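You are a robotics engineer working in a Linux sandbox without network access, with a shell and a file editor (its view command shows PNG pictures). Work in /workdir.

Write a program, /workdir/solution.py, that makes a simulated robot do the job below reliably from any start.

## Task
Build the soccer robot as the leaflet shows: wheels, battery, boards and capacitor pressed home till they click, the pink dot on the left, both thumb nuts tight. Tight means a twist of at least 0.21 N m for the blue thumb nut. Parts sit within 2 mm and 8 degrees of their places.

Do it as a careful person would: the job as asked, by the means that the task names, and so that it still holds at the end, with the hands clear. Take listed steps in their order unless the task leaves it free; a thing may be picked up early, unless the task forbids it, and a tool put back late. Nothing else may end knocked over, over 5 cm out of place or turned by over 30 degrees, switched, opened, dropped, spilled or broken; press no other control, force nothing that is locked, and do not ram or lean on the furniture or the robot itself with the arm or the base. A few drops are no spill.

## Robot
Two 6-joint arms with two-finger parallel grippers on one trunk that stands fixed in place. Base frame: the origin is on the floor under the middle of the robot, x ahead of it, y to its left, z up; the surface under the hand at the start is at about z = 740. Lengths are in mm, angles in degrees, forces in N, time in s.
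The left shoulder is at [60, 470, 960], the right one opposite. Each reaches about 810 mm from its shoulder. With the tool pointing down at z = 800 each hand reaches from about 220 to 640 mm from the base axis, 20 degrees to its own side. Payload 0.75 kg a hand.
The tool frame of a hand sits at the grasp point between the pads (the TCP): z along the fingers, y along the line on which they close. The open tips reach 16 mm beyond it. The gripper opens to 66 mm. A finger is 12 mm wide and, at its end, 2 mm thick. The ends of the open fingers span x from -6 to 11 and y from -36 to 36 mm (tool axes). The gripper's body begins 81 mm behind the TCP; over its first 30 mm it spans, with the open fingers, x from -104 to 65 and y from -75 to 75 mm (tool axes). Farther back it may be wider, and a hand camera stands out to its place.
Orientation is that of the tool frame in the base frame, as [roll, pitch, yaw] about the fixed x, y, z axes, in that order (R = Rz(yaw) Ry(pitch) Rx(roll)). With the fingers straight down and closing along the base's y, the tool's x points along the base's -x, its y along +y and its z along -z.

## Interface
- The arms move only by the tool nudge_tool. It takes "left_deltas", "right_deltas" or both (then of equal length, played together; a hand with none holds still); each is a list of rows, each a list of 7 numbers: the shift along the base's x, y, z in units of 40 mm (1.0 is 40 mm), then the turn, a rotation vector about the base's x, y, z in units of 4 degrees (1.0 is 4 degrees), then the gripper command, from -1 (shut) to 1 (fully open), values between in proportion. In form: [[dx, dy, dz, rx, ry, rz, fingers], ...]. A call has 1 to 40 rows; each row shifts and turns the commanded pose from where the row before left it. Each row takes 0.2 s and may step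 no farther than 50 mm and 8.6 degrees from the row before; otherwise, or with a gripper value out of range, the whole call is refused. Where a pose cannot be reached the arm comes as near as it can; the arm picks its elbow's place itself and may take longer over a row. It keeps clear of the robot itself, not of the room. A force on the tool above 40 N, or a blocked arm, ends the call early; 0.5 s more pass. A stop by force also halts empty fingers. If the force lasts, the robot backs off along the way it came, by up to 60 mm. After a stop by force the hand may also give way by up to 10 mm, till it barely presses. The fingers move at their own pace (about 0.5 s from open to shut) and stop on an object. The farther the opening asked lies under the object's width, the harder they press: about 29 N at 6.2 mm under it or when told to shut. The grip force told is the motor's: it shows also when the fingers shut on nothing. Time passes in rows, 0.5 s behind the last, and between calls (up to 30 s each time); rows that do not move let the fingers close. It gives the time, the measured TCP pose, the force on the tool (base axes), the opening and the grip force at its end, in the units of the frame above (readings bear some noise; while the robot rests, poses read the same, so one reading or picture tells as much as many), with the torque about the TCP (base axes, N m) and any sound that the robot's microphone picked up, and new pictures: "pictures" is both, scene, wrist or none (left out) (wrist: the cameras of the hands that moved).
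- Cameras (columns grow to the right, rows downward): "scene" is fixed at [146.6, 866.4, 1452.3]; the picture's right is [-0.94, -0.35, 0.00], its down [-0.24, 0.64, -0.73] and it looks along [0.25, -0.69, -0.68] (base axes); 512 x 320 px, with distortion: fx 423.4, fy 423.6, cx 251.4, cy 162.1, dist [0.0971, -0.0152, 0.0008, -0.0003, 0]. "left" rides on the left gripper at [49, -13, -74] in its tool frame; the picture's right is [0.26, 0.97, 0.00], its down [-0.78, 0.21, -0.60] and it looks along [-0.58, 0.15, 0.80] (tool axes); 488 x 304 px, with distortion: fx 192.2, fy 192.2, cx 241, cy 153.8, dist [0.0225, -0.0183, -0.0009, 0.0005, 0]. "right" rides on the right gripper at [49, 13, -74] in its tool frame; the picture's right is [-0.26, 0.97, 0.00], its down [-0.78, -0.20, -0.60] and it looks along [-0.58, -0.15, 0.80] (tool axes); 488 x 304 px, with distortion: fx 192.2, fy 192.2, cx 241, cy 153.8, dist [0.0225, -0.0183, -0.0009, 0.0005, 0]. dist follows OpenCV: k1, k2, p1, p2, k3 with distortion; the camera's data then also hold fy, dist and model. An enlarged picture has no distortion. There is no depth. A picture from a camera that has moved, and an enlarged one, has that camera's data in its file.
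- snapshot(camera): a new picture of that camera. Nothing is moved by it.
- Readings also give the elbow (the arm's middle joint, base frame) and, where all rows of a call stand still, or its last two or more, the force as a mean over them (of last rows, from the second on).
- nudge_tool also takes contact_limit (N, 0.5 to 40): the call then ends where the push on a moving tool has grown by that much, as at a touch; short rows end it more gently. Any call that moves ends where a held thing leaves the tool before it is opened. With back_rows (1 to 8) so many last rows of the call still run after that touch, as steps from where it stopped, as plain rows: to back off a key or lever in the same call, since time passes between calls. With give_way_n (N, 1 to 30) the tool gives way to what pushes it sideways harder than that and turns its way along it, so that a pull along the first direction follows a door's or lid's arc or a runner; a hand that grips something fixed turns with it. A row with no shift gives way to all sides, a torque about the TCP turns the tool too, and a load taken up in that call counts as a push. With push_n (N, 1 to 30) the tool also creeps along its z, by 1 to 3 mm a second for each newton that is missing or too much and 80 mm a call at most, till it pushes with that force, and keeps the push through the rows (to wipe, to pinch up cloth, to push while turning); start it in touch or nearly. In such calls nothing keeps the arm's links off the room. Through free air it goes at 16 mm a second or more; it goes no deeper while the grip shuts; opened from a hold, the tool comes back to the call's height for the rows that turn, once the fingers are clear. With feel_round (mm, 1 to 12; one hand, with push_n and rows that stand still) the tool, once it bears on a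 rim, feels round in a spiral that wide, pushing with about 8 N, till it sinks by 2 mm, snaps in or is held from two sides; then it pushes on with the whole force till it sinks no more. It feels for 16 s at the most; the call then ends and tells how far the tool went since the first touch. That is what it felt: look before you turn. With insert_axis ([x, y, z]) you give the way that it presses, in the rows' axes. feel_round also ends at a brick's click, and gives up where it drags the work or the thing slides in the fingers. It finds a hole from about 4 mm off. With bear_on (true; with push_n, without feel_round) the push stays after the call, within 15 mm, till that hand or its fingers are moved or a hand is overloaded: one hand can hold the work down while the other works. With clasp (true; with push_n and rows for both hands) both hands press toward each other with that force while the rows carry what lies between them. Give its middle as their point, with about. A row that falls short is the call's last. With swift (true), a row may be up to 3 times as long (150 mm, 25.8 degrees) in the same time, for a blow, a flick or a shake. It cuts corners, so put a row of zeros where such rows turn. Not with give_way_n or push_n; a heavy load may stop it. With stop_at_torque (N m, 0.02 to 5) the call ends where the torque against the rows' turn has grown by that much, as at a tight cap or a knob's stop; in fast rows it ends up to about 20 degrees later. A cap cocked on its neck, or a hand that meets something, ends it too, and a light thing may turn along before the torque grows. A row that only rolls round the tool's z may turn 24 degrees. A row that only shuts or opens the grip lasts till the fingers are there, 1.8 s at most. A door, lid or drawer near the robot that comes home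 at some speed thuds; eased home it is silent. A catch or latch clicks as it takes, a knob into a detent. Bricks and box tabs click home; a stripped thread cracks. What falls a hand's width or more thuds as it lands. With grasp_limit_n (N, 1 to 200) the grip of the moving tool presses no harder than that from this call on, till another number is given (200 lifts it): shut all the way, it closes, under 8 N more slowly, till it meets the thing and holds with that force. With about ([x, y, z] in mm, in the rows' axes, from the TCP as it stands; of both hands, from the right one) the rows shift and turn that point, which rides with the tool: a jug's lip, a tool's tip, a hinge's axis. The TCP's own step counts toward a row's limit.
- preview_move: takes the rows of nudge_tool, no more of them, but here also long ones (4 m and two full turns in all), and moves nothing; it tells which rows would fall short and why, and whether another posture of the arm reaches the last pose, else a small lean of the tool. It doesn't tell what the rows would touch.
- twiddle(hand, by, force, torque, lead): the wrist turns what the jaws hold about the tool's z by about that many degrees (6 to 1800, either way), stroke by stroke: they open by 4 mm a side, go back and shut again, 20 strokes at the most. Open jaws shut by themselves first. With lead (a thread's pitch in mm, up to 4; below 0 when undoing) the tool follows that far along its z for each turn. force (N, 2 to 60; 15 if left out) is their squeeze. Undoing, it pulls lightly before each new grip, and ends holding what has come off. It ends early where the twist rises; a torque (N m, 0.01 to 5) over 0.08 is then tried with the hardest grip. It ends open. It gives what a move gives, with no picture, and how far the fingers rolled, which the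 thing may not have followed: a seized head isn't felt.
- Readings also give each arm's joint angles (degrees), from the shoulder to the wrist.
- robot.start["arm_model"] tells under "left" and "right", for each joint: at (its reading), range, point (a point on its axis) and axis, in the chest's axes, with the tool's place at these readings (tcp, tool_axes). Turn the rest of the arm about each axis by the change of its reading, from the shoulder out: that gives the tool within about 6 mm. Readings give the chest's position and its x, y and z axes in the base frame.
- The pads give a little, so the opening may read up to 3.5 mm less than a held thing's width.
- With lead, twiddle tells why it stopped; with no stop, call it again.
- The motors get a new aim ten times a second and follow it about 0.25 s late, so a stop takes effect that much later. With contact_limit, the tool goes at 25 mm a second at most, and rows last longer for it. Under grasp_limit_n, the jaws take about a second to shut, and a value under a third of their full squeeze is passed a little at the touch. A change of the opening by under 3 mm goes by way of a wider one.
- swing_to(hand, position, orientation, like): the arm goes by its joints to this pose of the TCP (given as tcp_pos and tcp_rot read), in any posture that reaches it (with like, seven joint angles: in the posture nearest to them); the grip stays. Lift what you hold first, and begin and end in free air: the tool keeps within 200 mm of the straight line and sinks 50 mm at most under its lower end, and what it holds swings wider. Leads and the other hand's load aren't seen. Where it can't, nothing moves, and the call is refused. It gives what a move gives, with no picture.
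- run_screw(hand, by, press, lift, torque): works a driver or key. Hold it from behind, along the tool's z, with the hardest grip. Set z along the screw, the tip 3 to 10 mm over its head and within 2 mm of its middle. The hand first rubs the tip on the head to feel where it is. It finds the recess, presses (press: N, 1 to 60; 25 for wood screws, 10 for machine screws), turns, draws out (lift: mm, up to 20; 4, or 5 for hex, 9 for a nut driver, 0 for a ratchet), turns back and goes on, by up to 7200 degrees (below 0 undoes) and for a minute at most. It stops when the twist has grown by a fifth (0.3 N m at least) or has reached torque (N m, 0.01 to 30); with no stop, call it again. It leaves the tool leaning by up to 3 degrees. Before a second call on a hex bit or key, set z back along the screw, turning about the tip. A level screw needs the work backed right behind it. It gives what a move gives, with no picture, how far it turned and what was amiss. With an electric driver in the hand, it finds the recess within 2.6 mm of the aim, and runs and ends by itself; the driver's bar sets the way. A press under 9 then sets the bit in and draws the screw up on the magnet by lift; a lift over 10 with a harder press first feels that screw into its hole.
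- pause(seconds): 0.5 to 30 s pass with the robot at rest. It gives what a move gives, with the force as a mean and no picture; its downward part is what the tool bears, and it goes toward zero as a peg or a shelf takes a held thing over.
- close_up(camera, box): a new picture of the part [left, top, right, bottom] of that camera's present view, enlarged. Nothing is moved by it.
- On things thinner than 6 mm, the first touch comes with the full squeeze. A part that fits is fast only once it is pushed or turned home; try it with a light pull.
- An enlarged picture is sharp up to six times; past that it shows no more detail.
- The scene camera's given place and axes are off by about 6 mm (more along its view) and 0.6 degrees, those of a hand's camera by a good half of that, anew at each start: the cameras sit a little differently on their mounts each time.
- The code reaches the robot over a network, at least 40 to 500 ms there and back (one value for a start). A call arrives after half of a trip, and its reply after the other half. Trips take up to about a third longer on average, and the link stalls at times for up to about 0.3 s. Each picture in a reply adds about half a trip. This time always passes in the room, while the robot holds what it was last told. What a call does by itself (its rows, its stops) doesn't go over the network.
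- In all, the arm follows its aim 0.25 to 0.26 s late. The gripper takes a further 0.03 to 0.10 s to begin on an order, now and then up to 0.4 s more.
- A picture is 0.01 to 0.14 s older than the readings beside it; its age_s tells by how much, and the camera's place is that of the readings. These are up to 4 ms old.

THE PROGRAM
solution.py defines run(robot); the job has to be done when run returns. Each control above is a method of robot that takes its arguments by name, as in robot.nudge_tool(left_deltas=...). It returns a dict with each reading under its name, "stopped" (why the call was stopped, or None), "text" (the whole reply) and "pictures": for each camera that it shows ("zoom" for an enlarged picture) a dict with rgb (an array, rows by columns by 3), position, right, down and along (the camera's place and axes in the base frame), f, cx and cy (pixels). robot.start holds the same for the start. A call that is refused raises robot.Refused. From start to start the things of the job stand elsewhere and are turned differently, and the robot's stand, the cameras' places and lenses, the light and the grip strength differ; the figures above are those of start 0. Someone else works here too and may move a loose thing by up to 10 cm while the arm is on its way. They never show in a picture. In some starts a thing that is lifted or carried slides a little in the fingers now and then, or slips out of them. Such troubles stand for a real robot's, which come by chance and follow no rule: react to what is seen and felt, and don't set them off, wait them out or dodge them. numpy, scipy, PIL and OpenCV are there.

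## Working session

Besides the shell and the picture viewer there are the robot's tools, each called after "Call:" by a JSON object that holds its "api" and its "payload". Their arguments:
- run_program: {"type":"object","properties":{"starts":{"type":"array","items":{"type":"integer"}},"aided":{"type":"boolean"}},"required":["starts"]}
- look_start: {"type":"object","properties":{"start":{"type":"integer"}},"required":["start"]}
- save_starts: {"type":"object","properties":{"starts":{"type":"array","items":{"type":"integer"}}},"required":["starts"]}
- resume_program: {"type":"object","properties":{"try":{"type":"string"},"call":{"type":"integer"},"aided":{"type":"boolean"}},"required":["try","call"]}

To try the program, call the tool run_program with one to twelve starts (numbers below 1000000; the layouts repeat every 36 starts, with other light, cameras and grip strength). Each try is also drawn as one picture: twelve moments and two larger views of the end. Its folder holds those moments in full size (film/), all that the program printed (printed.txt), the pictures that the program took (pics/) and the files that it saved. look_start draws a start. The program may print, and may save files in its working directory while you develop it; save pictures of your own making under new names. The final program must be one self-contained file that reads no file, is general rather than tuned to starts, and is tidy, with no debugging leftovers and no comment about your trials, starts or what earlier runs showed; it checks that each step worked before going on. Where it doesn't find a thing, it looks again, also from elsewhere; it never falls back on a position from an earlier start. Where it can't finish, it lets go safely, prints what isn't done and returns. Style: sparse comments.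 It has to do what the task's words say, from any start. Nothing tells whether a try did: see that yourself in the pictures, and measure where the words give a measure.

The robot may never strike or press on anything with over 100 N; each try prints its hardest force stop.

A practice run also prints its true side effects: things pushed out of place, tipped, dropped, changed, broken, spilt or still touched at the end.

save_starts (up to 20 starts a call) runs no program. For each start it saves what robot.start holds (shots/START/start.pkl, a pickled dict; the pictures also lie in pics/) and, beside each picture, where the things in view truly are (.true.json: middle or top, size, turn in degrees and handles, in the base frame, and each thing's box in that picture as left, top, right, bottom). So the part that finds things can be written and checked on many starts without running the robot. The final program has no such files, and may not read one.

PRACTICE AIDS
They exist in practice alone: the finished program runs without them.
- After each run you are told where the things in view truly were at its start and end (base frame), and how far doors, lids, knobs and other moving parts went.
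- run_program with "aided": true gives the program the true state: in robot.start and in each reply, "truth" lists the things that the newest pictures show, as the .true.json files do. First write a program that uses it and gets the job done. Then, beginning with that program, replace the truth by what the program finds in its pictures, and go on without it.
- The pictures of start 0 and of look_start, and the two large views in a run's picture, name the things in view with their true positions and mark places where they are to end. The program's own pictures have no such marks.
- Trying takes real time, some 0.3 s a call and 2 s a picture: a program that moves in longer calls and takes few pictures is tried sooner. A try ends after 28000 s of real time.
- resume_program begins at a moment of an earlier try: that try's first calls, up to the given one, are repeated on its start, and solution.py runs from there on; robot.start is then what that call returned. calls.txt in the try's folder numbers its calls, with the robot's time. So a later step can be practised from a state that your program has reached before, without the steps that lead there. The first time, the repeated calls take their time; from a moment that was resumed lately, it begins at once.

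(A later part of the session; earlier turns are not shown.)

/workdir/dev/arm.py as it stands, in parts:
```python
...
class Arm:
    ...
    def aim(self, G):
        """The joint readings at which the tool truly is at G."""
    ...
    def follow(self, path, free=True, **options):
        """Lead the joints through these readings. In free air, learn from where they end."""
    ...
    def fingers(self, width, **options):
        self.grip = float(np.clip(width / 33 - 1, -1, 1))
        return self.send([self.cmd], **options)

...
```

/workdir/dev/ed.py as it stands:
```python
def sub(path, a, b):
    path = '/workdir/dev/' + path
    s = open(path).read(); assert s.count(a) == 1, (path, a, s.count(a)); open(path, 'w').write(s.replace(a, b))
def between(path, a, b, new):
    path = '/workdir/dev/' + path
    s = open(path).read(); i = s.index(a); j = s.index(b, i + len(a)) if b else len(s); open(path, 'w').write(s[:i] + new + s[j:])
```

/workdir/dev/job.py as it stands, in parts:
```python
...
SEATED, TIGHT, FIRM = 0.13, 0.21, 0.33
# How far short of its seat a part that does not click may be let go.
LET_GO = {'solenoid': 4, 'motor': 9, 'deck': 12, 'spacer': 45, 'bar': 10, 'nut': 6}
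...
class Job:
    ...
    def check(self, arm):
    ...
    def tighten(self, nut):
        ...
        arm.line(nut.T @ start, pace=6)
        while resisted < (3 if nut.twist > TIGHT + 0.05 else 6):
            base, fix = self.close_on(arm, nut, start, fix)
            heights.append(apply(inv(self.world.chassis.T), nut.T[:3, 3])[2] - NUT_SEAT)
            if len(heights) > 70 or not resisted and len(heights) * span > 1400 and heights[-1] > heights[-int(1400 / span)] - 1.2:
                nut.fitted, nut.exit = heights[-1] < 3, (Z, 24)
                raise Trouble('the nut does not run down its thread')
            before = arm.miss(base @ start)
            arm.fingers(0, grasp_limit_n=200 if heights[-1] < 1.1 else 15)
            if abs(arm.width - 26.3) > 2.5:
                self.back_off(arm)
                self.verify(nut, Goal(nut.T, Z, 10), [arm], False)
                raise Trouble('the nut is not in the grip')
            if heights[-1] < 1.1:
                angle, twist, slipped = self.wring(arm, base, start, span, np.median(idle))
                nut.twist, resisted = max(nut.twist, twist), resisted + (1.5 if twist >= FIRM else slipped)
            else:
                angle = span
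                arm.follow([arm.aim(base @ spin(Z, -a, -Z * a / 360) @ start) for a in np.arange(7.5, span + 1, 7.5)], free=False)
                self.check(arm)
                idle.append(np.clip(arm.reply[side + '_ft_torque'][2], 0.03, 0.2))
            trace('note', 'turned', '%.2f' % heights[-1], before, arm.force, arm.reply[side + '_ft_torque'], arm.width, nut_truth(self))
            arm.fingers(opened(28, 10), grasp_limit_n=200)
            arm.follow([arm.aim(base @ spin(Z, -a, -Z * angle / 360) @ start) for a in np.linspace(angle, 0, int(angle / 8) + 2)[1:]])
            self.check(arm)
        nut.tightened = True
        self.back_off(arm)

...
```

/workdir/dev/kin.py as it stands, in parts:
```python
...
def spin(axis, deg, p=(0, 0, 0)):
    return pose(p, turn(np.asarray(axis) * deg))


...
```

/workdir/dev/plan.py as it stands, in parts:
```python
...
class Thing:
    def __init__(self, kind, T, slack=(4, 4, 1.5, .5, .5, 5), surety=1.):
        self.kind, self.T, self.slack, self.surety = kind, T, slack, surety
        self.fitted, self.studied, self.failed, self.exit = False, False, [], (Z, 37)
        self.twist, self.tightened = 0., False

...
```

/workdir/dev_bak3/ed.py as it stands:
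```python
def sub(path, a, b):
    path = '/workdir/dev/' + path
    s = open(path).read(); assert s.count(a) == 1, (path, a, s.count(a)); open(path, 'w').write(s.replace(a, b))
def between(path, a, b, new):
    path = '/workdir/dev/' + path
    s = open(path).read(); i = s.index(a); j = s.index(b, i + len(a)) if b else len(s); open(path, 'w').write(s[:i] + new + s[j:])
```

```bash
cd /workdir; cat dev/arm.py
```

```text
# ---------------------------------------------------------------- one arm

# Spread of the small shifts (mm) and turns (degrees) by which each joint and the camera may differ from the readings.
ERRORS = np.array([[.5, .5, .5, .1, .1, .7], [.5, .5, .5, .1, .7, .1], [.7, .7, .7, .1, .7, .1], [.7, .7, .7, .15, .15, 3],
                   [.7, 1.5, .7, .25, 3, .15], [.7, .7, .5, .25, .25, 3], [.3, .3, .3, .35, .35, .35]])
STIFFNESS = np.array([3.6, 4.2, 5., 1.5, 1.8, 1.2])
# What the command has to lead the joints by, as first guess and spread: each joint's sag, each joint's friction,
# the growth of both with the shoulder's load, and the offset (mm) of the commanded point.
LEADS = np.array([[0, -1.6, -.5, 0, -.08, 0, .12, 1.25, .3, .08, .12, .1, -1.5, .7, 0, 0, 0],
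                  [.08, .3, .15, .1, .1, .1, .05, .25, .1, .05, .06, .05, .4, .3, .8, .8, .8]])


def without_shoulder(J, way):
    """The joint turns that come nearest to a wanted move of the tool, above all across the way, while the shoulder rests."""
    weights = 0.6 * np.eye(6)
    weights[:3, :3] = np.eye(3) - 0.6 * np.outer(way, way)
    A = weights @ J * (np.arange(6) != 1)
    return np.linalg.solve(A.T @ A + 0.01 * np.eye(6), A.T @ weights)


class Arm:
    """Moves one arm to true poses, allowing for its errors and for the friction in its joints."""

    def __init__(self, robot, side):
        self.robot, self.side = robot, side
        self.errors = np.zeros((7, 6))
        self.leads, self.doubt = LEADS[0].copy(), np.diag(LEADS[1] ** 2)
        self.grip, self.held, self.hold, self.way_out, self.heard, self.partner = 1., None, None, None, '', None
        self.take(robot.start)
        self.cmd, self.adrift = self.q, True
        pic = robot.start['pictures'][side]
        self.lens = pic['f'], pic['cx'], pic['cy']
        given = View(pic).read
        self.nominal = pose((48.55, -13 if side == 'left' else 13, -74.25), self.read[:3, :3].T @ given[:3, :3])
        self.shift = (self.read @ self.nominal - given)[:3, 3]
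        self.mount = self.nominal

    def take(self, reply):
        side = self.side
        self.reply = reply
        self.read = pose(reply[side + '_tcp_pos'], Rot.from_euler('xyz', reply[side + '_tcp_rot'], degrees=True).as_matrix())
        joints = np.delete(reply[side + '_joint angles'], 2) * SIGNS[side]
        q = ik(side, self.read)
        self.q = q if np.abs(q - joints).max() < 1.5 else joints
        self.width = float(reply[side + '_grip_width'])
        self.force = np.array(reply[side + '_force'], float)
        self.heard += ' '.join(line for line in reply.get('text', '').splitlines() if line.startswith('heard'))
        trace('reply', self, reply)

    def frames(self, q):
        """The frame before each joint and, last, the true pose of the tool."""
        out = [pose(SHOULDER[self.side])]
        for a, axis, link, e in zip(q, AXES, LINKS, self.errors):
            out.append(out[-1] @ pose(e[:3], turn(e[3:])) @ spin(axis, a) @ pose(link))
        return out

    def true(self, q):
        return self.frames(q)[-1]

    @property
    def T(self):
        return self.true(self.q)

    @property
    def camera(self):
        """The camera's pose in the tool frame."""
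        return pose(self.errors[6, :3], turn(self.errors[6, 3:])) @ self.mount

    @property
    def offsets(self):
        return (self.errors[:6, 3:] * AXES).sum(1)

    def aim(self, G):
        """The joint readings at which the tool truly is at G."""
        q = ik(self.side, G) - self.offsets
        if np.isnan(q).any():
            return q
        for _ in range(3):
            T, J = self.true(q), jacobian(self.side, q + self.offsets)
            miss = np.r_[G[:3, 3] - T[:3, 3], rotvec(G[:3, :3] @ T[:3, :3].T)]
            q = q + np.linalg.solve(J.T @ J + 0.003 * np.eye(6), J.T @ miss)
        return q

    def terms(self, q, way):
        points, _, T = chain(self.side, q)
        out = np.linalg.norm((np.vstack([points[2:4], T[:3, 3]]) - points[0])[:, :2], axis=1)
        load = np.eye(6)[1] * (out @ (0.3, 0.4, 0.3) / 400 - 1.2)
        return np.c_[np.eye(6), np.eye(6) * way, load, load * way, np.linalg.pinv(jacobian(self.side, q), 1e-3)[:, :3]]

    def band(self, q):
        """How far the command has to lead each joint to move it down (first row) or up."""
        return np.sort([self.terms(q, way) @ self.leads for way in (-1, 1)], axis=0)

    def learn(self, start, moved):
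        """Refine the leads by the joints that were driven to the end of the last move."""
        sure = (np.sign(moved) * (self.q - start) > (.15, .25, .6, .4, .5, .4)) & (np.abs(moved) > 0.07)
        self.doubt += np.diag((LEADS[1] / np.where(np.arange(len(self.leads)) < 6, 4, 25)) ** 2)
        for row, lead, noise in zip(self.terms(self.q, np.sign(moved))[sure], (self.cmd - self.q)[sure], np.array([.07, .2, .25, .2, .22, .2])[sure]):
            miss = lead - row @ self.leads
            gain = self.doubt @ row / (row @ self.doubt @ row + noise ** 2 * (1 + row[-3:] @ row[-3:]) + miss ** 2 / 3)
            self.leads += gain * miss
            self.doubt -= np.outer(gain, row @ self.doubt)

    def anchor(self):
        """Make the commanded pose known: rows only ever shift it."""
        self.leads[-3:] = self.doubt[-3:] = self.doubt[:, -3:] = 0
        self.doubt[-3:, -3:] = np.diag(LEADS[1, -3:] ** 2)
        q = self.q + self.band(self.q).mean(0)
        T = fk(self.side, q)
        self.take(self.robot.swing_to(hand=self.side, position=T[:3, 3].tolist(), like=np.insert(q * SIGNS[self.side], 2, 0).tolist(),
                                      orientation=Rot.from_matrix(T[:3, :3]).as_euler('xyz', degrees=True).tolist()))
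        self.cmd, self.adrift = q, False

    def send(self, commands, **options):
        """Run rows through these joint commands."""
        rows, last = [], fk(self.side, self.cmd)
        for c in commands:
            T = fk(self.side, c)
            step = np.r_[(T[:3, 3] - last[:3, 3]) / 40, rotvec(T[:3, :3] @ last[:3, :3].T) / 4]
            n = max(1, int(np.ceil(max(np.linalg.norm(step[:3]) / 1.2, np.linalg.norm(step[3:]) / 2.1))))
            rows += [[*map(float, step / n), float(self.grip)]] * n
            last = T
        for k in range(0, len(rows), 40):
            self.take(self.robot.nudge_tool(**{self.side + '_deltas': rows[k:k + 40]}, **options))
            if 'out of reach' in self.reply['text']:
                self.reply['stopped'] = 'out of reach'
            if self.reply['stopped']:
                for arm in (self, self.partner):
                    arm.cmd, arm.adrift = arm.q, True
                return self.reply
        self.cmd = np.array(commands[-1])
        return self.reply

    def follow(self, path, free=True, **options):
        """Lead the joints through these readings. In free air, learn from where they end."""
        commands, start, q, lead = [], self.q, self.q, self.cmd - self.q
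        for goal in path:
            low, high = self.band(goal)
            fresh = np.clip(lead + 15 * (goal - q), low, high)
            if np.abs(fresh - lead).max() > 0.7 and len(path) > 1:
                commands.append(q + fresh)
            commands.append(goal + fresh)
            moved, q, lead = goal - q, goal, fresh
        self.send(commands + commands[-1:], **options)
        trace('joints', self, start, path, commands, free)
        if free and not self.adrift:
            self.learn(start if len(path) < 4 else np.array(path[-4]), moved)
        return self.reply

    def line(self, G, pace=15., **options):
        """Move the tool straight to G, by about pace mm a row."""
        T = self.T
        shift, twist = G[:3, 3] - T[:3, 3], rotvec(G[:3, :3] @ T[:3, :3].T)
        n = max(1, int(np.ceil(max(np.linalg.norm(shift), 4 * np.linalg.norm(twist)) / pace)))
        path = [self.aim(pose(T[:3, 3] + s * shift, turn(s * twist) @ T[:3, :3])) for s in np.arange(1, n + 1) / n]
        if np.isnan(path).any():
            raise Trouble('a straight move leaves the reach of the arm')
        return self.follow(path, **options)

    def leverage(self, q, point):
        """How one degree of each joint moves a point of the tool, and turns it."""
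        J = jacobian(self.side, q + self.offsets)
        J[:3] += np.radians(np.cross(J[3:].T, self.T[:3, :3] @ point)).T
        return J

    def creep(self, G, point, way, pace=5., **options):
        """A short step along the way to G. The other joints stand in where the shoulder would have to turn round."""
        q, step = self.aim(G), self.miss(G, point)[:3]
        if np.isnan(q).any():
            raise Trouble('a short step leaves the reach of the arm')
        least = self.q[1] + 0.06 * np.sign(self.cmd[1] - self.q[1] - self.band(self.q)[:, 1].mean())
        if (q[1] - least) * (least - self.q[1]) < 0:
            J = self.leverage(q, point)
            lost = J[:, 1] * (q[1] - least)
            extra = without_shoulder(J, way) @ lost
            lost -= J @ extra
            if abs(lost[:3] @ way) < 0.2 * abs(step @ way) + 0.4 and np.linalg.norm(np.cross(lost[:3], way)) < 0.4 and np.linalg.norm(lost[3:]) < 1.5:
                q += extra + np.eye(6)[1] * (least - q[1])
        return self.follow(np.linspace(self.q, q, int(np.linalg.norm(step) / pace) + 2)[1:], **options)

    def rock(self, G, point, way, radius):
        """Bear on toward G while a point of the tool circles across the way."""
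        q, across = self.aim(G), np.linalg.svd(way[None])[2][1:]
        circle = np.vstack([polygon(0.6 * radius, 7), polygon(radius, 9), [[0, 0]]]) @ across
        return self.follow(q + circle @ without_shoulder(self.leverage(q, point), way)[:, :3].T, free=False)

    def miss(self, G, point=(0, 0, 0)):
        """Shift of a point of the tool, and turn, from here to G."""
        T = self.T
        return np.r_[apply(G, point) - apply(T, point), rotvec(G[:3, :3] @ T[:3, :3].T)]

    def settle(self, G, within=0.6, point=(0, 0, 0), tries=4, **options):
        for _ in range(tries):
            miss = self.miss(G, point)
            if np.linalg.norm(miss[:3]) < within and np.linalg.norm(miss[3:]) < 0.7:
                break
            self.line(G, **options)

    def push(self, G, force, point=(0, 0, 0), rows=2):
        """Aim at G and bear on with this force, acting at a point of the tool."""
        q = self.aim(G)
        joints, axes, T = chain(self.side, q)
        torque = np.cross(axes, apply(T, point) - joints) @ force / 1000
        low, high = self.band(q)
        goal = q + (low + high) / 2 + (high - low) / 2 * np.clip(2 * torque, -1, 1) + torque / STIFFNESS
        return self.send([*np.linspace(self.cmd, goal, rows + 1)[1:], goal])

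    def relax(self):
        return self.send([self.q + self.band(self.q).mean(0)] * 2)

    def fingers(self, width, **options):
        self.grip = float(np.clip(width / 33 - 1, -1, 1))
        return self.send([self.cmd], **options)

    def view(self, pic):
        view = View(pic)
        view.arm, view.width = self, self.width
        view.q = ik(self.side, pose(self.shift) @ view.read @ inv(self.nominal))
        if not np.abs(view.q - self.q).max() < 3:
            view.q = self.q
        return self.place(view)

    def place(self, view):
        view.tool = self.true(view.q)
        view.T = view.tool @ self.camera
        return view

    def zoom(self, box):
        return self.view(self.robot.close_up(camera=self.side, box=[float(b) for b in box])['pictures']['zoom'])

    def panorama(self):
        """The camera's whole view, put together from four enlarged pictures."""
        tiles = [[self.zoom((x, y, x + 244, y + 152)) for x in (0, 244)] for y in (0, 152)]
        view = tiles[0][0]

        def scaled(tile, corner):
            k = view.f / tile.f
            return cv2.warpAffine(tile.rgb, np.c_[k * np.eye(2), view.c - corner * view.size - k * tile.c], tuple(view.size.tolist()),
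                                  flags=cv2.INTER_CUBIC, borderMode=cv2.BORDER_REPLICATE)
        view.rgb = joined(*(joined(*(scaled(t, (i, j)) for i, t in enumerate(row)), 1) for j, row in enumerate(tiles)), 0).clip(0, 255).astype(np.uint8)
        view.size = np.array(view.rgb.shape[1::-1])
        return view

    def look(self, points):
        """An enlarged picture that takes in these points, as far as the camera sees them."""
        f, *c = self.lens
        p = apply(inv(self.T @ self.camera), points)
        uv = np.clip(p[:, :2] / np.maximum(p[:, 2:], 20) * f + c, 0, (487, 303))
        half = np.array([1.6, 1]) * np.clip((np.ptp(uv, axis=0) / (3.2, 2)).max() + 2, 26, 151)
        mid = np.clip((uv.min(0) + uv.max(0)) / 2, half, (487, 303) - half)
        return self.zoom(np.r_[mid - half, mid + half])


def carried(R, lever):
    """What a small shift and turn along the axes R does to a point that lies lever away."""
    return np.block([[R, np.radians(np.cross(np.eye(3), -lever)) @ R], [np.zeros((3, 3)), R]])


def calibrate(arms, sights, chassis, guess):
    """Fit the arms' errors and the chassis's pose to all sights of the chassis; gives that pose."""
    mid = KINDS['chassis'].shape.mid
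    prior = 1 / np.r_[np.tile(ERRORS.ravel(), len(arms)), 60, 60, .7, .03, .03, 30] ** 2
    for _ in range(3):
        centre = apply(chassis, mid)
        x = np.r_[np.ravel([a.errors for a in arms]), centre - apply(guess, mid), rotvec(chassis[:3, :3] @ guess[:3, :3].T)]
        H, g = np.diag(prior), -prior * x
        for arm, q, seen, cov in sights:
            frames = arm.frames(q)
            camera = frames[-1] @ arm.camera
            T = camera @ seen
            miss = np.r_[apply(T, mid) - centre, rotvec(T[:3, :3] @ chassis[:3, :3].T)]
            moves = [carried(F[:3, :3], centre - F[:3, 3]) for F in frames]
            J = np.zeros((6, len(x)))
            k = 42 * arms.index(arm)
            J[:, k:k + 42], J[:, -6:] = np.hstack(moves), -np.eye(6)
            W = np.linalg.inv(3 * cov + moves[-1] @ np.diag(np.repeat([.2, .08], 3) ** 2) @ moves[-1].T)
            W = W / (1 + miss @ W @ miss / 40 * (_ > 0))
            H, g = H + J.T @ W @ J, g - J.T @ W @ miss
        step = np.linalg.solve(H, g)
        for k, arm in enumerate(arms):
            arm.errors += step[42 * k:42 * k + 42].reshape(7, 6)
        chassis = nudged(chassis, step[-6:], centre)
    return chassis
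```

```bash
cd /workdir; cat > dev/x.py <<'EOF'
from ed import *
sub('plan.py',"self.twist, self.tightened = 0., False","self.turned, self.twist, self.tightened = 0., 0., False")
sub('job.py',"""            arm.fingers(0, grasp_limit_n=200 if heights[-1] < 1.1 else 15)
""","""            near = heights[-1] < 0.7 or nut.turned + span > FREE_RUN
            arm.fingers(0, grasp_limit_n=200 if near else 15)
""")
sub('job.py',"""            if heights[-1] < 1.1:
                angle, twist, slipped""","""            nut.turned += span
            if near:
                angle, twist, slipped""")
sub('job.py',"""                arm.follow([arm.aim(base @ spin(Z, -a, -Z * a / 360) @ start) for a in np.arange(7.5, span + 1, 7.5)], free=False)
                self.check(arm)
""","""                arm.follow([arm.aim(base @ spin(Z, -a, -Z * a / 360) @ start) for a in np.arange(7.5, span + 1, 7.5)], free=False)
                nut.turned += FREE_RUN * bool(arm.reply['stopped'])
                self.check(arm)
""")
sub('job.py',"""# How far short of its seat""","""# The angle by which a nut surely runs free once it is on its rod.
FREE_RUN = 1980
# How far short of its seat""")
EOF
cd dev; python3 x.py; cd ..; ./sm 044_start74 60; echo; ./sm 044_start78 60
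```

```text
[ok survey 121]
   158 HEMMED
158:solL(2.5) 
   194 TROUBLE the solenoid slipped out
   213 refound solenoid 2 (array([620.6, 392.7, 752. ]), np.float64(0.72), array([ 0., -0., 1.]))
213:solL(1.3) 
   222 TROUBLE the solenoid is not where it was
   235 refound solenoid 2 (array([668.1, 318.5, 752. ]), np.float64(0.77), array([0., 0., 1.]))
235:solL(1.0) 250:solL(0.5) [ok 20 193]
282:motL-hand(6.0) 316:motL-hand(6.1) 358:motR(1.4) 
   492 TROUBLE the motor is not in its place
492:motR(8.3) 521:motR(2.7) 
   541 TROUBLE the chassis is not where it was
   564 relocated 0.9 [-6.3 4.1 5.9 -6.2 -5. -9.3]
564:motR-park(12.4) 598:motR(0.9) 614:motR(1.6) 
   723 TROUBLE the motor does not go in
724:motR(6.4) 
   823 TROUBLE the motor is not in its place
823:motR-hand(6.0) 867:motR-hand(6.0) 909:motL(1.3) 
   927 TROUBLE the chassis is not where it was
   957 relocated 0.1 [-3. 20.2 -3.3 0.7 1.4 7.2]
   966 relocated 0.3 [-22.5 -9.6 -3.3 0.9 -2. -16.4]
   973 relocated 0.2 [-22. 16.1 -4.8 2. -0.2 -0.5]
973:motL(5.9) 
   999 TROUBLE the chassis is not where it was
   1024 relocated 0.1 [-4.6 23.2 -8.4 -0.9 0.4 -9.6]
   1033 relocated 0.2 [-0.3 0.4 -0.6 0.1 0.5 0.5]
   1040 relocated 0.2 [-22.7 15. -4.3 3.7 -3.1 0.8]
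1040:motL(10.9) 
   1075.0 ENOUGH TROUBLE the chassis is not where it was

[ok survey 122]
   197 HEMMED
197:solL(0.7) 246:solL(2.0) 
   292 TROUBLE a straight move leaves the reach of the arm
[ok 20 161]
292:motL(8.8) 325:motL(2.6) [ok 19 198]
371:motL-hand(11.5) 407:motL-hand(9.8) 442:motR(2.8) [ok 18 248]
484:motL-park(19.8) 546:motL(10.3) 576:motL(10.3) [ok 17 311]
636:motL-park(19.6) 689:motL(10.4) 710:motL(6.0) [ok 16 373]
758:wheL(3.8) 780:wheL(0.8) [ok 15 404]
818:wheL-park(10.6) 867:wheR(5.9) 890:wheR(4.3) 
   946 TROUBLE the right arm was stopped: stopped in row 2 (right hand): the force on the tool passed its limit a
951:wheR(9.4) 
   970 TROUBLE the wheel slipped out
976:wheL-park(10.6) 1022:wheR(5.9) 1044:wheR(3.6) 
   1156 TROUBLE the wheel is not in its place
1156:wheL-park(10.6) 1198:wheR(5.9) 1222:wheR(3.8) 
   1331 TROUBLE the wheel does not sit in its place
1331:wheR(2.5) 
   1360 TROUBLE the wheel is not in the grip
   1416 studied wheel 3 0.00 0.00 [0. 0. 0. 0. 0. 0.]
   1416 TROUBLE the wheel is not where it was
```

```bash
cd /workdir; cat sm tl; cat dev/trace.py; cat dev/show.py; cat dev/sv.py
```

```text
#!/bin/bash
# sm RUN: one-line story
cd /workdir; grep "WAY\|TROUBLE\|SAVED\|refound\|relocated\|studied\|HEMMED\|route" runs/$1/log.txt | awk '{ if ($2=="WAY") printf "%s:%s%s%s(%s) ", $1, substr($3,1,3), toupper(substr($4,1,1)), ($6=="True"?"":($6=="False"?"-park":"-hand")), $5; else if ($2=="SAVED") printf "[ok %s %s]\n", $3, $5; else { $1=$1; printf "\n   %s\n", substr($0,1,110) } }' | grep -v '^$' | head -${2:-45}
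#!/bin/bash
# tl RUN t0 t1 [drop]
cd /workdir; awk -v a=$2 -v b=$3 '$1+0>=a && $1+0<=b' runs/$1/log.txt | grep -v "${4:-xxxx}" | tr -s ' ' | sed 's/\[ /[/g; s/-0\. /0 /g; s/0\. /0 /g; s/ moved//' | cut -c1-${W:-150}


import pickle, time, traceback, glob, os, sys
np.set_printoptions(precision=1, suppress=True, linewidth=200)
LOG = open('log.txt', 'w'); CLOCK = [0., 0]; JOINTS = open('joints.pkl', 'wb')
def fmt(a):
    if isinstance(a, (float, np.floating)): return '%.1f' % a
    return str(a)
def overlay(view, things, others, text):
    im = (255 * (view.rgb[..., ::-1] / 255.) ** 0.7).astype(np.uint8)
    for i, (shape, T) in enumerate(things):
        e = Edges(view, shape, T, list(others) + things[:i] + things[i + 1:], gap=4, most=1500)
        if not len(e.P): continue
        _, uv, _, off, q = e.search(T, 2., 1.)
        for p, o, qq in zip(uv, off, q):
            x, y = p.round().astype(int); im[y, x] = (0, 255, 0) if qq > .25 and abs(o) < 1.3 else (0, 0, 255)
    cv2.putText(im, text, (3, 13), 0, 0.45, (0, 255, 255), 1)
    return im
def shape_name(shape):
    return next((k.name for k in KINDS.values() if k.shape is shape), None) or next((('palm', s) for s in SIDES if palm(s) is shape), None) or ('fingers', 2 * shape.hi[1] - 54)
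TRUTH = []
WORDS = dict(motor='motor', solenoid='solenoid', deck='deck', bar='marker', spacer='spacer', wheel='wheel', battery='battery', red='red driver', blue='blue control', capacitor='capacitor', nut='nut')
def true_of(shape, T):
    p = apply(T, shape.mid); word = WORDS.get(shape_name(shape), '?')
    c = [t for t in TRUTH if word in t['name'] and 'centre' in t and np.linalg.norm(t['centre'] - p) < 40]
    return 'T%d,%d,%d' % tuple(min(c, key=lambda t: np.linalg.norm(t['centre'] - p))['centre']) + ' E%.0f,%.0f,%.0f' % tuple(p) if c else ''
class Enough(BaseException): pass
BEGUN, TROUBLES = [], []
def trace(tag, *a):
    BEGUN.append(time.time()); del BEGUN[1:]
    if tag == 'note' and a[0] == 'TROUBLE':
        TROUBLES.append(1)
        if not isinstance(a[1], Trouble): traceback.print_exception(a[1], file=LOG)
    if len(TROUBLES) >= MOST or time.time() - BEGUN[0] > T_CAP * 60 or tag == 'step' and len(glob.glob('/tmp/crash_*')) > 3: print(CLOCK[0], 'ENOUGH', *a[:2] * (tag == 'note'), file=LOG); raise Enough()
    if tag == 'reply':
        arm, r = a; CLOCK[0] = r['clock']
        extra = [l for l in r.get('text', '').splitlines() if not l.startswith(('left_', 'right_', 'clock', 'chest')) and 'joints allow' not in l and 'stops so far' not in l]
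        if extra and r['clock'] > 0: print('%.0f   ~' % CLOCK[0], ' | '.join(extra)[:300], file=LOG)
    elif tag == 'seed': pass
    elif tag == 'surveyed': save(a[0], 'survey'); keep(*a); listing(a[0])
    elif tag == 'step':
        save(a[0], str(len(a[0].undone())))
        if LAST != 'all' and not a[0].world.goals(LAST): raise Enough()
    elif tag == 'joints':
        arm, start, path, commands, free = a
        pickle.dump(dict(t=CLOCK[0], side=arm.side, start=start, path=np.array(path), commands=np.array(commands), free=free, q=arm.q, band=arm.band(arm.q), force=arm.force, held=arm.held and arm.held.kind.name), JOINTS); JOINTS.flush()
    elif tag == 'note' or tag == 'route':
        if tag == 'note' or a[1] < 0: print('%.0f' % CLOCK[0], *[tag] * (tag == 'route'), *map(fmt, a), file=LOG)
    else:
        view, things, others, share, T, T0, cov = a; n = CLOCK[1] = CLOCK[1] + 1; mid = things[0][0].mid
        print('%.0f #%d' % (CLOCK[0], n), tag, '%.2f' % share, 'moved', apply(T, mid) - apply(T0, mid), rotvec(T[:3, :3] @ T0[:3, :3].T), 'sd', np.sqrt(np.diag(cov)).max().round(2), true_of(*things[0]), file=LOG)
        pickle.dump(dict(tag=tag, rgb=cv2.imencode('.jpg', view.rgb, [1, 97])[1], f=view.f, c=view.c, T=view.T, tool=getattr(view, 'tool', None), on_table=view.on_table, share=share, T0=T0,
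                         things=[(shape_name(s), U) for s, U in things], others=[(shape_name(s), U) for s, U in others]), open('f%03d.pkl' % n, 'wb'))
    LOG.flush()
class Counting:
    def __init__(s, robot, n=0): s.robot, s.n = robot, n
    def __getattr__(s, name):
        f = getattr(s.robot, name)
        if name in ('start', 'Refused'): return f
        def call(**k):
            s.n += 1; r = f(**k)
            if r.get('truth') and r.get('pictures'): TRUTH[:] = r['truth']
            return r
        return call
def save(job, name):
    w = job.world; ix = lambda t: t and w.things.index(t)
    import resource; trace('note', 'SAVED', name, 'call', job.robot.n, 'min %.0f cpu %.0f rss %d' % ((time.time() - BEGUN[0]) / 60, time.process_time(), resource.getrusage(0).ru_maxrss // 1024))
    pickle.dump(dict(n=job.robot.n, arms={s: {k: v for k, v in vars(a).items() if k not in ('robot', 'reply', 'held', 'hold', 'partner')} for s, a in job.arms.items()},
                     things=[(t.kind.name, {k: v for k, v in vars(t).items() if k not in ('kind', 'failed')}) for t in w.things],
                     world={k: v for k, v in vars(w).items() if k not in ('things', 'chassis', 'carried', 'doubted')}), open('s%04d.pkl' % job.robot.n, 'wb'))
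def restore(robot, path):
    d = pickle.load(open(path, 'rb')); job = Job.__new__(Job); job.robot = Counting(robot, d['n']); w = job.world = World(); job.arms = {}; job.searches = []; job.troubles = Trouble, robot.Refused, ValueError; job.just_found = False
    for s in SIDES:
        a = job.arms[s] = Arm.__new__(Arm); a.adrift = False; a.way_out = None; vars(a).update(d['arms'][s]); a.robot, a.reply, a.held, a.hold = job.robot, robot.start, None, None
    for s in SIDES: job.arms[s].partner = job.arms[OTHER[s]]
    CLOCK[0] = robot.start['clock']
    for name, v in d['things']:
        t = Thing(KINDS[name], None); vars(t).update(v); w.things.append(t)
        if name == 'chassis': w.chassis = t
    for t in w.things:
        if t.fitted and t is not w.chassis: t.T = min((w.chassis.T @ g.T for g in goals_of(t.kind.name)), key=lambda T: np.linalg.norm(T[:3, 3] - t.T[:3, 3]))
    vars(w).update(d['world']); w.last_seen = d['world'].get('last_seen', {})
    return job
import glob
def which(robot):
    for f in glob.glob('/workdir/shots/*/start.pkl'):
        if np.allclose(pickle.load(open(f, 'rb'))['pictures']['left']['f'], robot.start['pictures']['left']['f'], 0, 1e-6) and robot.start['left_tcp_pos'] == pickle.load(open(f, 'rb'))['left_tcp_pos']: return int(f.split('/')[-2])
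def keep(job, views, name='views.pkl'):
    pickle.dump(dict(views=[dict(rgb=cv2.imencode('.jpg', v.rgb, [1, 97])[1], f=v.f, c=v.c, q=v.q, side=v.arm.side, width=v.width) for v in views], n=job.robot.n), open(name, 'wb'))
def listing(job):
    trace('note', 'THINGS', *['%s %d@%d,%d,%d' % (t.kind.name, 100 * t.surety, *t.centre) for t in job.world.things], 'clutter', len(job.world.clutter))
# show.py RUN n n RUN2 n ... : overlays of fit records -> v/m.png
exec(open('/workdir/dev/tools.py').read())
def shp(n): return KINDS[n].shape if isinstance(n, str) else palm(n[1]) if n[0] == 'palm' else fingers_shape(round(n[1], 1))
def rec(run, n):
    d = pickle.load(open(glob.glob(f'/workdir/runs/{run}*/f{int(n):03d}.pkl')[0] if '_' not in run else f'/workdir/runs/{run}/f{int(n):03d}.pkl', 'rb'))
    v = View(dict(rgb=cv2.imdecode(d['rgb'], 1), f=d['f'], cx=d['c'][0], cy=d['c'][1], right=X, down=Y, along=Z, position=0 * X), d['T'])
    v.tool, v.on_table = d['tool'], d['on_table']
    return v, [(shp(n), T) for n, T in d['things']], [(shp(n), T) for n, T in d['others']], d
if __name__ == '__main__':
    ims = []; k = 1; raw = False; run = sys.argv[1]
    for n in sys.argv[2:]:
        if n == 'x2': k = 2; continue
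        if n == 'raw': raw = not raw; continue
        if '_' in n: run = n; continue
        v, things, others, d = rec(run, n)
        ims.append(overlay(v, [] if raw else things, k, others, '#%s %s %.2f' % (n, d['tag'], d['share'])))
    sheet(ims, min(len(ims), 3 if k == 1 else 2))
exec(open('/workdir/dev/tools.py').read())
import os
def load(n, calibrated=True, run=None):
    run = run or os.environ.get('RUN') or sorted(glob.glob(f'/workdir/runs/*_start{n}/views.pkl'))[-1].split('/')[3][:3]
    d = pickle.load(open(f'/workdir/runs/{run}_start{n}/views.pkl', 'rb')); s = pickle.load(open(f'/workdir/runs/{run}_start{n}/s{d["n"]:04d}.pkl', 'rb'))
    A = {}
    for side in SIDES:
        a = A[side] = Arm.__new__(Arm); vars(a).update(s['arms'][side]); a.held = None
        if not calibrated: a.errors = 0 * a.errors; a.mount = a.nominal
    views = []
    for r in d['views']:
        im = cv2.imdecode(r['rgb'], 1)
        if run == '030': im = joined(joined(im[:304, :488], im[:304, 488:], 1), joined(im[304:, :488], im[304:, 488:], 1), 0).clip(0, 255).astype(np.uint8)
        v = View(dict(rgb=im, f=r['f'], cx=r['c'][0], cy=r['c'][1], right=X, down=Y, along=Z, position=0 * X))
        v.arm, v.q, v.width = A[r['side']], r['q'], r['width']; views.append(v.arm.place(v))
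    return views, s['things'][0][1]['T']
def closeups(n, run='031'):
    d = pickle.load(open(f'/workdir/runs/{run}_start{n}/close.pkl', 'rb')); V, C = load(n, run=run); A = {v.arm.side: v.arm for v in V}; views = []
    s = pickle.load(open(f'/workdir/runs/{run}_start{n}/s{d["n"]:04d}.pkl', 'rb'))
    for r in d['views']:
        v = View(dict(rgb=cv2.imdecode(r['rgb'], 1), f=r['f'], cx=r['c'][0], cy=r['c'][1], right=X, down=Y, along=Z, position=0 * X))
        v.arm, v.q, v.width = A[r['side']], r['q'], r['width']; views.append(v.arm.place(v))
    return views, [Thing(KINDS[k], t['T']) for k, t in s['things']]
def world_of(run, call=None):
    f = sorted(glob.glob(f'/workdir/runs/{run}/s0*.pkl'))[0] if call is None else f'/workdir/runs/{run}/s{call:04d}.pkl'
    d = pickle.load(open(f, 'rb')); w = World()
    for name, v in d['things']:
        t = Thing(KINDS[name], None); vars(t).update(v); w.things.append(t)
        if name == 'chassis': w.chassis = t
    vars(w).update(d['world']); return w
```

```bash
cd /workdir; W=175 ./tl 044_start74 356 495 "sight"
```

```text
358 #58 find 0.51 [-0.4 0.5 0.8] [-0.9 1.1 -0.8] sd 0.8 
358 #59 find 0.47 [-0.5 0.9 0.9] [-4.6 5.1 -2.5] sd 1.37 
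358 #60 find 0.38 [-0.3 0.3 0.4] [1.6 -1.8 0.6] sd 1.39 
358 #61 find 0.38 [-4.9 -3. 1.7] [1.2 -0.1 -0.1] sd 1.72 
358 #62 find 0.30 [-0.3 -0.1 -0.2] [0.4 -0.5 -0.1] sd 1.3 
358 #63 find 0.31 [-5.2 -4.7 0 ] [0 -0.7 0.2] sd 1.84 
358 #64 find 0.33 [0.3 0.5 0.3] [-0.2 0.2 -0.1] sd 1.16 
358 WAY motor right 1.4 True None [0 1. 0 0.4 -7.5 21.6]
372 #66 find 0.47 [-0.2 0.1 0.4] [-0.5 -0.3 0.1] sd 0.98 
372 #67 find 0.38 [-0.2 0.5 -0.4] [-1.8 -1.2 -0.7] sd 1.03 
372 #68 find 0.38 [0.4 -0.4 -0.4] [1.8 1.3 0.7] sd 1.58 
372 #69 find 0.37 [-1.2 2. -1.6] [-4.7 -3.4 -0.9] sd 1.63 
372 #70 find 0.35 [0.2 0 0 ] [-0.8 -0.3 0 ] sd 1.36 
372 #71 find 0.38 [-1.2 2.3 -0.2] [0.3 0.6 -0.4] sd 1.33 
372 #72 find 0.31 [0.5 -0.3 -0.2] [0.2 0.3 0 ] sd 1.31 
372 aim [0.4 -0.3 -20.3 0.4 0.3 0.7] [0.5 0.5 1.2 1.4 1.4 0.5]
372 watch 9 0.9 (np.float64(1.6), np.float64(0.6), array([-66., -169., -59.]))
381 #74 find 0.41 [1.3 -1.6 -0.3] [-1.5 -1. -0.5] sd 1.72 
381 #75 find 0.40 [-0.9 1.3 0.3] [1.8 1.4 -0.3] sd 1.8 
381 #76 find 0.34 [0.4 -0.5 -0.1] [2.2 1.6 0.8] sd 1.44 
381 #77 find 0.36 [0.2 0 -0.1] [1.6 1.2 0.3] sd 0.97 
381 #78 find 0.31 [0.1 -0.1 0 ] [0.4 0.5 0.3] sd 1.42 
381 #79 find 0.35 [0.4 -0.2 0 ] [-0.5 0 -0.5] sd 0.85 
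381 #80 find 0.34 [-0.3 0.3 0.3] [0.5 0.6 0.4] sd 1.12 
381 #82 find 0.45 [6.9 -0.6 -1.3] [0.8 0.6 0.7] sd 2.33 
381 #83 find 0.53 [5.6 -5.2 -1.8] [0.1 0.3 -0.8] sd 2.29 
381 #84 find 0.36 [6.1 -2.5 -0.3] [0.8 0.6 0.3] sd 2.38 
381 #85 find 0.38 [1.1 -2.2 1.2] [0.6 0.8 -0.5] sd 2.51 
381 #86 find 0.33 [0.7 -0.9 -2.6] [-2.5 -2.1 -1.3] sd 2.28 
381 #87 find 0.30 [1. -0.2 -1.1] [1.2 0.8 0.3] sd 1.87 
381 #88 find 0.44 [0.5 -1.9 -5.8] [0.3 0 0 ] sd 2.07 
381 news [5.8 -6.2 -0.3 8.3 5.6 1.3] 17.7 [4.9 -6.3 0 8. 5.7 1.5]
381 aim [-4.6 6.2 -19.6 -7.7 -5.3 -0.8] [0.4 0.9 0.4 0.9 1.2 1.1]
384 near 12.0 [-0.1 -0.6 0 ] [-0.1 -0.1 0.2] [-7. -12.2 0.1]
384 #90 find 0.49 [2.2 -5.3 5.5] [0.4 0.2 0.2] sd 1.72 
384 #91 find 0.47 [0 -3.2 4. ] [-0.3 -0.9 0.6] sd 1.75 
384 #92 find 0.44 [0.1 -0.4 0.2] [0.3 0.2 0.2] sd 1.24 
384 #93 find 0.38 [-0.1 -0.1 0.1] [-1.1 -0.8 -0.3] sd 0.9 
384 #94 find 0.38 [0.1 -0.6 0.3] [0.9 0.6 0.3] sd 1.48 
384 #95 find 0.39 [0 0 0.] [-0.1 0 -0.1] sd 0.9 
384 #96 find 0.33 [2.3 -3.5 3.2] [4.2 3.3 1. ] sd 1.97 
384 #98 find 0.53 [2. -0.7 -1.5] [0 0 0.1] sd 2.32 
384 #99 find 0.45 [3.2 0 4. ] [-1.1 -0.8 0.4] sd 2.29 
384 #100 find 0.44 [4.7 0.1 -5.5] [0.1 0 -0.5] sd 2.36 
384 #101 find 0.29 [-0.3 0.5 -0.1] [0 -0.1 0.1] sd 1.57 
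384 #102 find 0.38 [0.9 -2.9 -7.4] [0.7 0.1 -0.5] sd 2.33 
384 #103 find 0.46 [2.9 -0.2 0.4] [-0.3 -1. 0.8] sd 2.06 
384 #104 find 0.31 [-0.2 -0.2 0.9] [-0.5 -0.4 -0.2] sd 1.84 
384 news [2. -0.8 -1.5 0 0 0.1] 5.9 [0.7 -0.9 -0.9 -0.2 -0.2 0.1]
384 aim [-3.3 5.8 -16.4 -0.1 -0.1 0 ] [0.3 0.5 0.4 1.4 1.9 0.5]
388 near 5.6 [-0.6 -0.2 0 ] [0.2 -0.1 0 ] [-6.9 -11.5 0.6]
389 near 1.7 [0.1 -0.3 0 ] [-0.1 -0.2 0.2] [1.2 2.1 1.8]
390 down 17.2 17.1 [-0.1 -0.8 0 -0.3 -0.1 0.2] [0.7 1.3 2.5] 
390 down 14.6 15.9 [0.4 -0.4 0 -0.2 -0.1 0.1] [-5.2 -6. 3.7] 
392 down 12.1 14.9 [0.5 -0.7 0 -0.2 -0.1 0 ] [-2.9 -3. 4.8] 
392 down 10.4 14.5 [0.4 -0.7 0 -0.1 0 0 ] [-4.9 -5.2 4.7] 
397 rocked 13.8 [-0.6 -1.9 0 -0.5 0.1 0.1] [-1.7 -2.8 5.9] 
398 down 9.3 13.8 [-0.6 -1.9 0 -0.5 0.1 0.1] [5. 6.4 8.8] 
398 #106 find 0.78 [3. -4.1 1.7] [-2.3 -1.1 -1.6] sd 1.72 
398 #108 find 0.73 [1.5 -0.8 -0.7] [0.4 0.3 -0.3] sd 1.41 
398 news [1.5 -0.8 -0.7 0.4 0.3 -0.3] 3.4 [0.6 -0.9 -0.7 0.1 -0.1 0 ]
398 aim [-3.9 4.6 0 1.2 0.8 0.6] [0.3 0.6 0.4 1. 1.4 0.5]
398 left 15.2 [-4.1 4.8 0 1.2 0.8 0.6] [5. 6.4 8.8] 
399 down 12.7 14.2 [-2.6 1.5 0 0.1 0.4 0.5] [3.2 1.3 6.3] 
400 down 10.2 14.1 [-2.5 0.5 0 -0.1 0.5 0.4] [2. 2.4 8.1] 
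402 down 7.7 13.0 [-2.8 0.2 0 -0.2 0.5 0.3] [1.3 -0.6 6. ] 
403 down 6.5 12.8 [-2.8 0.2 0 -0.1 0.5 0.1] [-0.5 -2.6 7.5] 
404 down 4.3 12.6 [-2.9 0.1 0 -0.1 0.5 0.1] [-0.6 -3.3 8.9] 
408 rocked 10.9 [-3.6 0.5 0 -0.3 0.3 0.1] [-4.8 -11. 5.6] 
409 down 2.4 10.0 [-3.4 0.2 0 -0.4 0.5 0 ] [-1.5 -5.8 8.1] 
411 down 1.5 10.0 [-3.5 0.1 0 -0.3 0.6 0.1] [-8.1 -14.8 6.7] 
411 #110 find 0.68 [0.4 -1.2 1.4] [-4.6 -3.3 -1.3] sd 1.91 
411 #112 find 0.82 [0 0.5 -0.2] [-2.2 -1.8 -1.5] sd 2.39 
411 news [0 0.5 -0.2 -2.3 -1.6 -1.5] 4.0 [0.4 -0.3 -1.3 -2.5 -2.1 -0.4]
411 aim [-3.8 1.8 0 7.1 4.9 2. ] [0.3 0.5 0.4 1.3 1.9 0.6]
411 left 10.6 [-4.9 3.4 0 7.1 4.9 2. ] [-8.1 -14.8 6.7] 
413 #114 find 0.81 [0.2 -0.2 -0.3] [0 0 0.2] sd 0.93 
413 #116 find 0.83 [-0.5 0.1 0.1] [-0.6 -0.6 -0.9] sd 1.19 
413 news [-0.5 0.1 0.1 -0.6 -0.6 -0.9] 2.4 [0 0 -0.2 -0.6 -0.4 -0.1]
413 aim [-2.2 1. -20 8.6 6. 1.9] [0.3 0.5 0.3 0.7 1. 0.4]
415 near 11.0 [0.9 1.4 0 ] [0.5 0 0.3] [9.1 12. -0.6]
415 #118 find 0.88 [0.1 -0.3 -0.2] [0.3 0.1 0.1] sd 0.94 
415 #120 find 0.94 [-0.8 -1.8 -0.4] [-0.2 -0.2 -0.6] sd 1.2 
415 news [-0.8 -1.8 -0.4 -0.2 -0.2 -0.6] 1.7 [0 0 -0.1 -0.3 -0.2 -0.1]
415 aim [0.7 1.5 -10.6 0.2 0.2 0.4] [0.3 0.5 0.3 0.7 1. 0.4]
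417 near 5.9 [1.4 0.6 0 ] [-0.6 0.1 0 ] [7.3 11.5 0.5]
418 near 1.7 [-0.6 1.7 0 ] [-0.9 1. -0.2] [6.6 9.8 -0.3]
419 #122 find 0.88 [0.1 -0.1 -0.2] [0.1 0.1 0.1] sd 0.95 
419 #124 find 0.95 [-1. -0.4 0.4] [-0.3 -0.2 -0.8] sd 1.19 
419 news [-1. -0.4 0.4 -0.3 -0.2 -0.8] 2.3 [-0.1 0.1 0.1 -0.3 -0.1 -0.1]
419 aim [0.2 -0.5 -19.2 0.1 0 0 ] [0.3 0.6 0.3 0.7 1. 0.4]
421 near 12.7 [0.2 -0.5 0 ] [-0.6 0.5 0 ] [8.3 12.7 -0.1]
421 #126 find 0.83 [0 0 0.] [0.3 0.2 0.2] sd 0.95 
421 #128 find 0.92 [-0.9 -1.1 -0.2] [-0.2 -0.2 -0.8] sd 1.19 
421 news [-0.9 -1.1 -0.2 -0.2 -0.1 -0.8] 1.9 [0 0.1 0 -0.2 -0.1 -0.1]
421 aim [0.3 -0.4 -12.6 -0.2 -0.2 -0.2] [0.3 0.5 0.3 0.7 1. 0.4]
423 near 6.5 [-0.1 0.3 0 ] [-0.6 0.6 0 ] [9. 11.8 0.2]
424 near 3.0 [0.2 -1.1 0 ] [-0.2 0 0.1] [-6.6 -11.1 0.5]
425 down 18.5 18.7 [-0.9 -1.5 0 -0.4 -0.1 0 ] [-0.7 0.1 1. ] 
426 down 16.0 16.8 [-0.7 -0.9 0 -0.2 0.1 0 ] [0.6 0.2 1.7] 
426 down 13.5 15.5 [-0.3 -0.8 0 -0.2 0.1 0 ] [0.8 1.8 6.3] 
427 down 11.0 15.4 [-0.4 -0.9 0 -0.2 0.2 0 ] [-1.2 -1. 6. ] 
432 rocked 15.0 [-1. -1.5 0 -0.4 0.2 0 ] [-2.6 -4.3 5. ] 
433 down 10.5 14.6 [-1.1 -1.7 0 -0.4 0.3 0.1] [2.7 1.8 6.2] 
433 #130 find 0.84 [-0.1 0.1 0.1] [0.4 0.3 0.1] sd 0.96 
433 #132 find 0.90 [-0.7 -0.7 1.3] [0 0 -0.4] sd 1.2 
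433 news [-0.7 -0.8 1.3 0 0 -0.4] 2.4 [0 0.1 0.1 -0.3 -0.1 -0.1]
433 aim [-1.4 -1.4 0 -1.2 -0.8 -0.1] [0.3 0.5 0.4 0.7 1. 0.5]
433 left 15.3 [-1.2 -1.7 0 -1.2 -0.8 -0.1] [2.7 1.8 6.2] 
434 down 12.8 15.1 [-0.8 -1.6 0 -0.6 0 0 ] [1.1 0.9 6.2] 
435 down 10.6 14.7 [-0.5 -1.6 0 -0.6 0 0 ] [3.6 4.1 6. ] 
436 down 8.2 13.7 [-0.8 -2.3 0 -0.8 0.3 0 ] [1.2 2.1 6.9] 
438 down 7.2 13.6 [-0.8 -2.5 0 -0.6 0.3 0 ] [-4.6 -8.2 5.8] 
439 down 5.1 10.2 [-0.8 -2.9 0 -0.7 0.3 0 ] [-3.7 -3.1 5.5] 
440 down 2.6 9.9 [-0.9 -3.1 0 -0.8 0.3 0 ] [-1.5 -0.9 7.3] 
444 rocked 8.4 [-0.9 -4.4 0 -0.8 0.5 0.3] [0.8 3.8 8. ] 
445 down 0.1 8.2 [-1. -4.5 0 -1. 0.6 0.2] [2.5 7. 13.6] 
445 #134 find 0.78 [-0.1 -0.2 0.2] [-0.3 -0.2 -0.3] sd 0.96 
445 #136 find 0.88 [-0.8 -0.7 1.1] [-0.4 -0.3 -0.3] sd 1.2 
445 news [-0.8 -0.7 1.1 -0.4 -0.3 -0.3] 1.5 [0 0 -0.1 -0.4 -0.3 -0.2]
445 aim [-0.7 -4.1 0 0.5 0.4 0.6] [0.7 0.9 0.8 0.8 1.1 0.6]
445 left 8.0 [-0.7 -4. 0 0.5 0.4 0.6] [2.5 7. 13.6] 
492 TROUBLE the motor is not in its place
492 WAY motor right 8.3 True None [0.9 0 -0.5 -9. 0 34.1]
```

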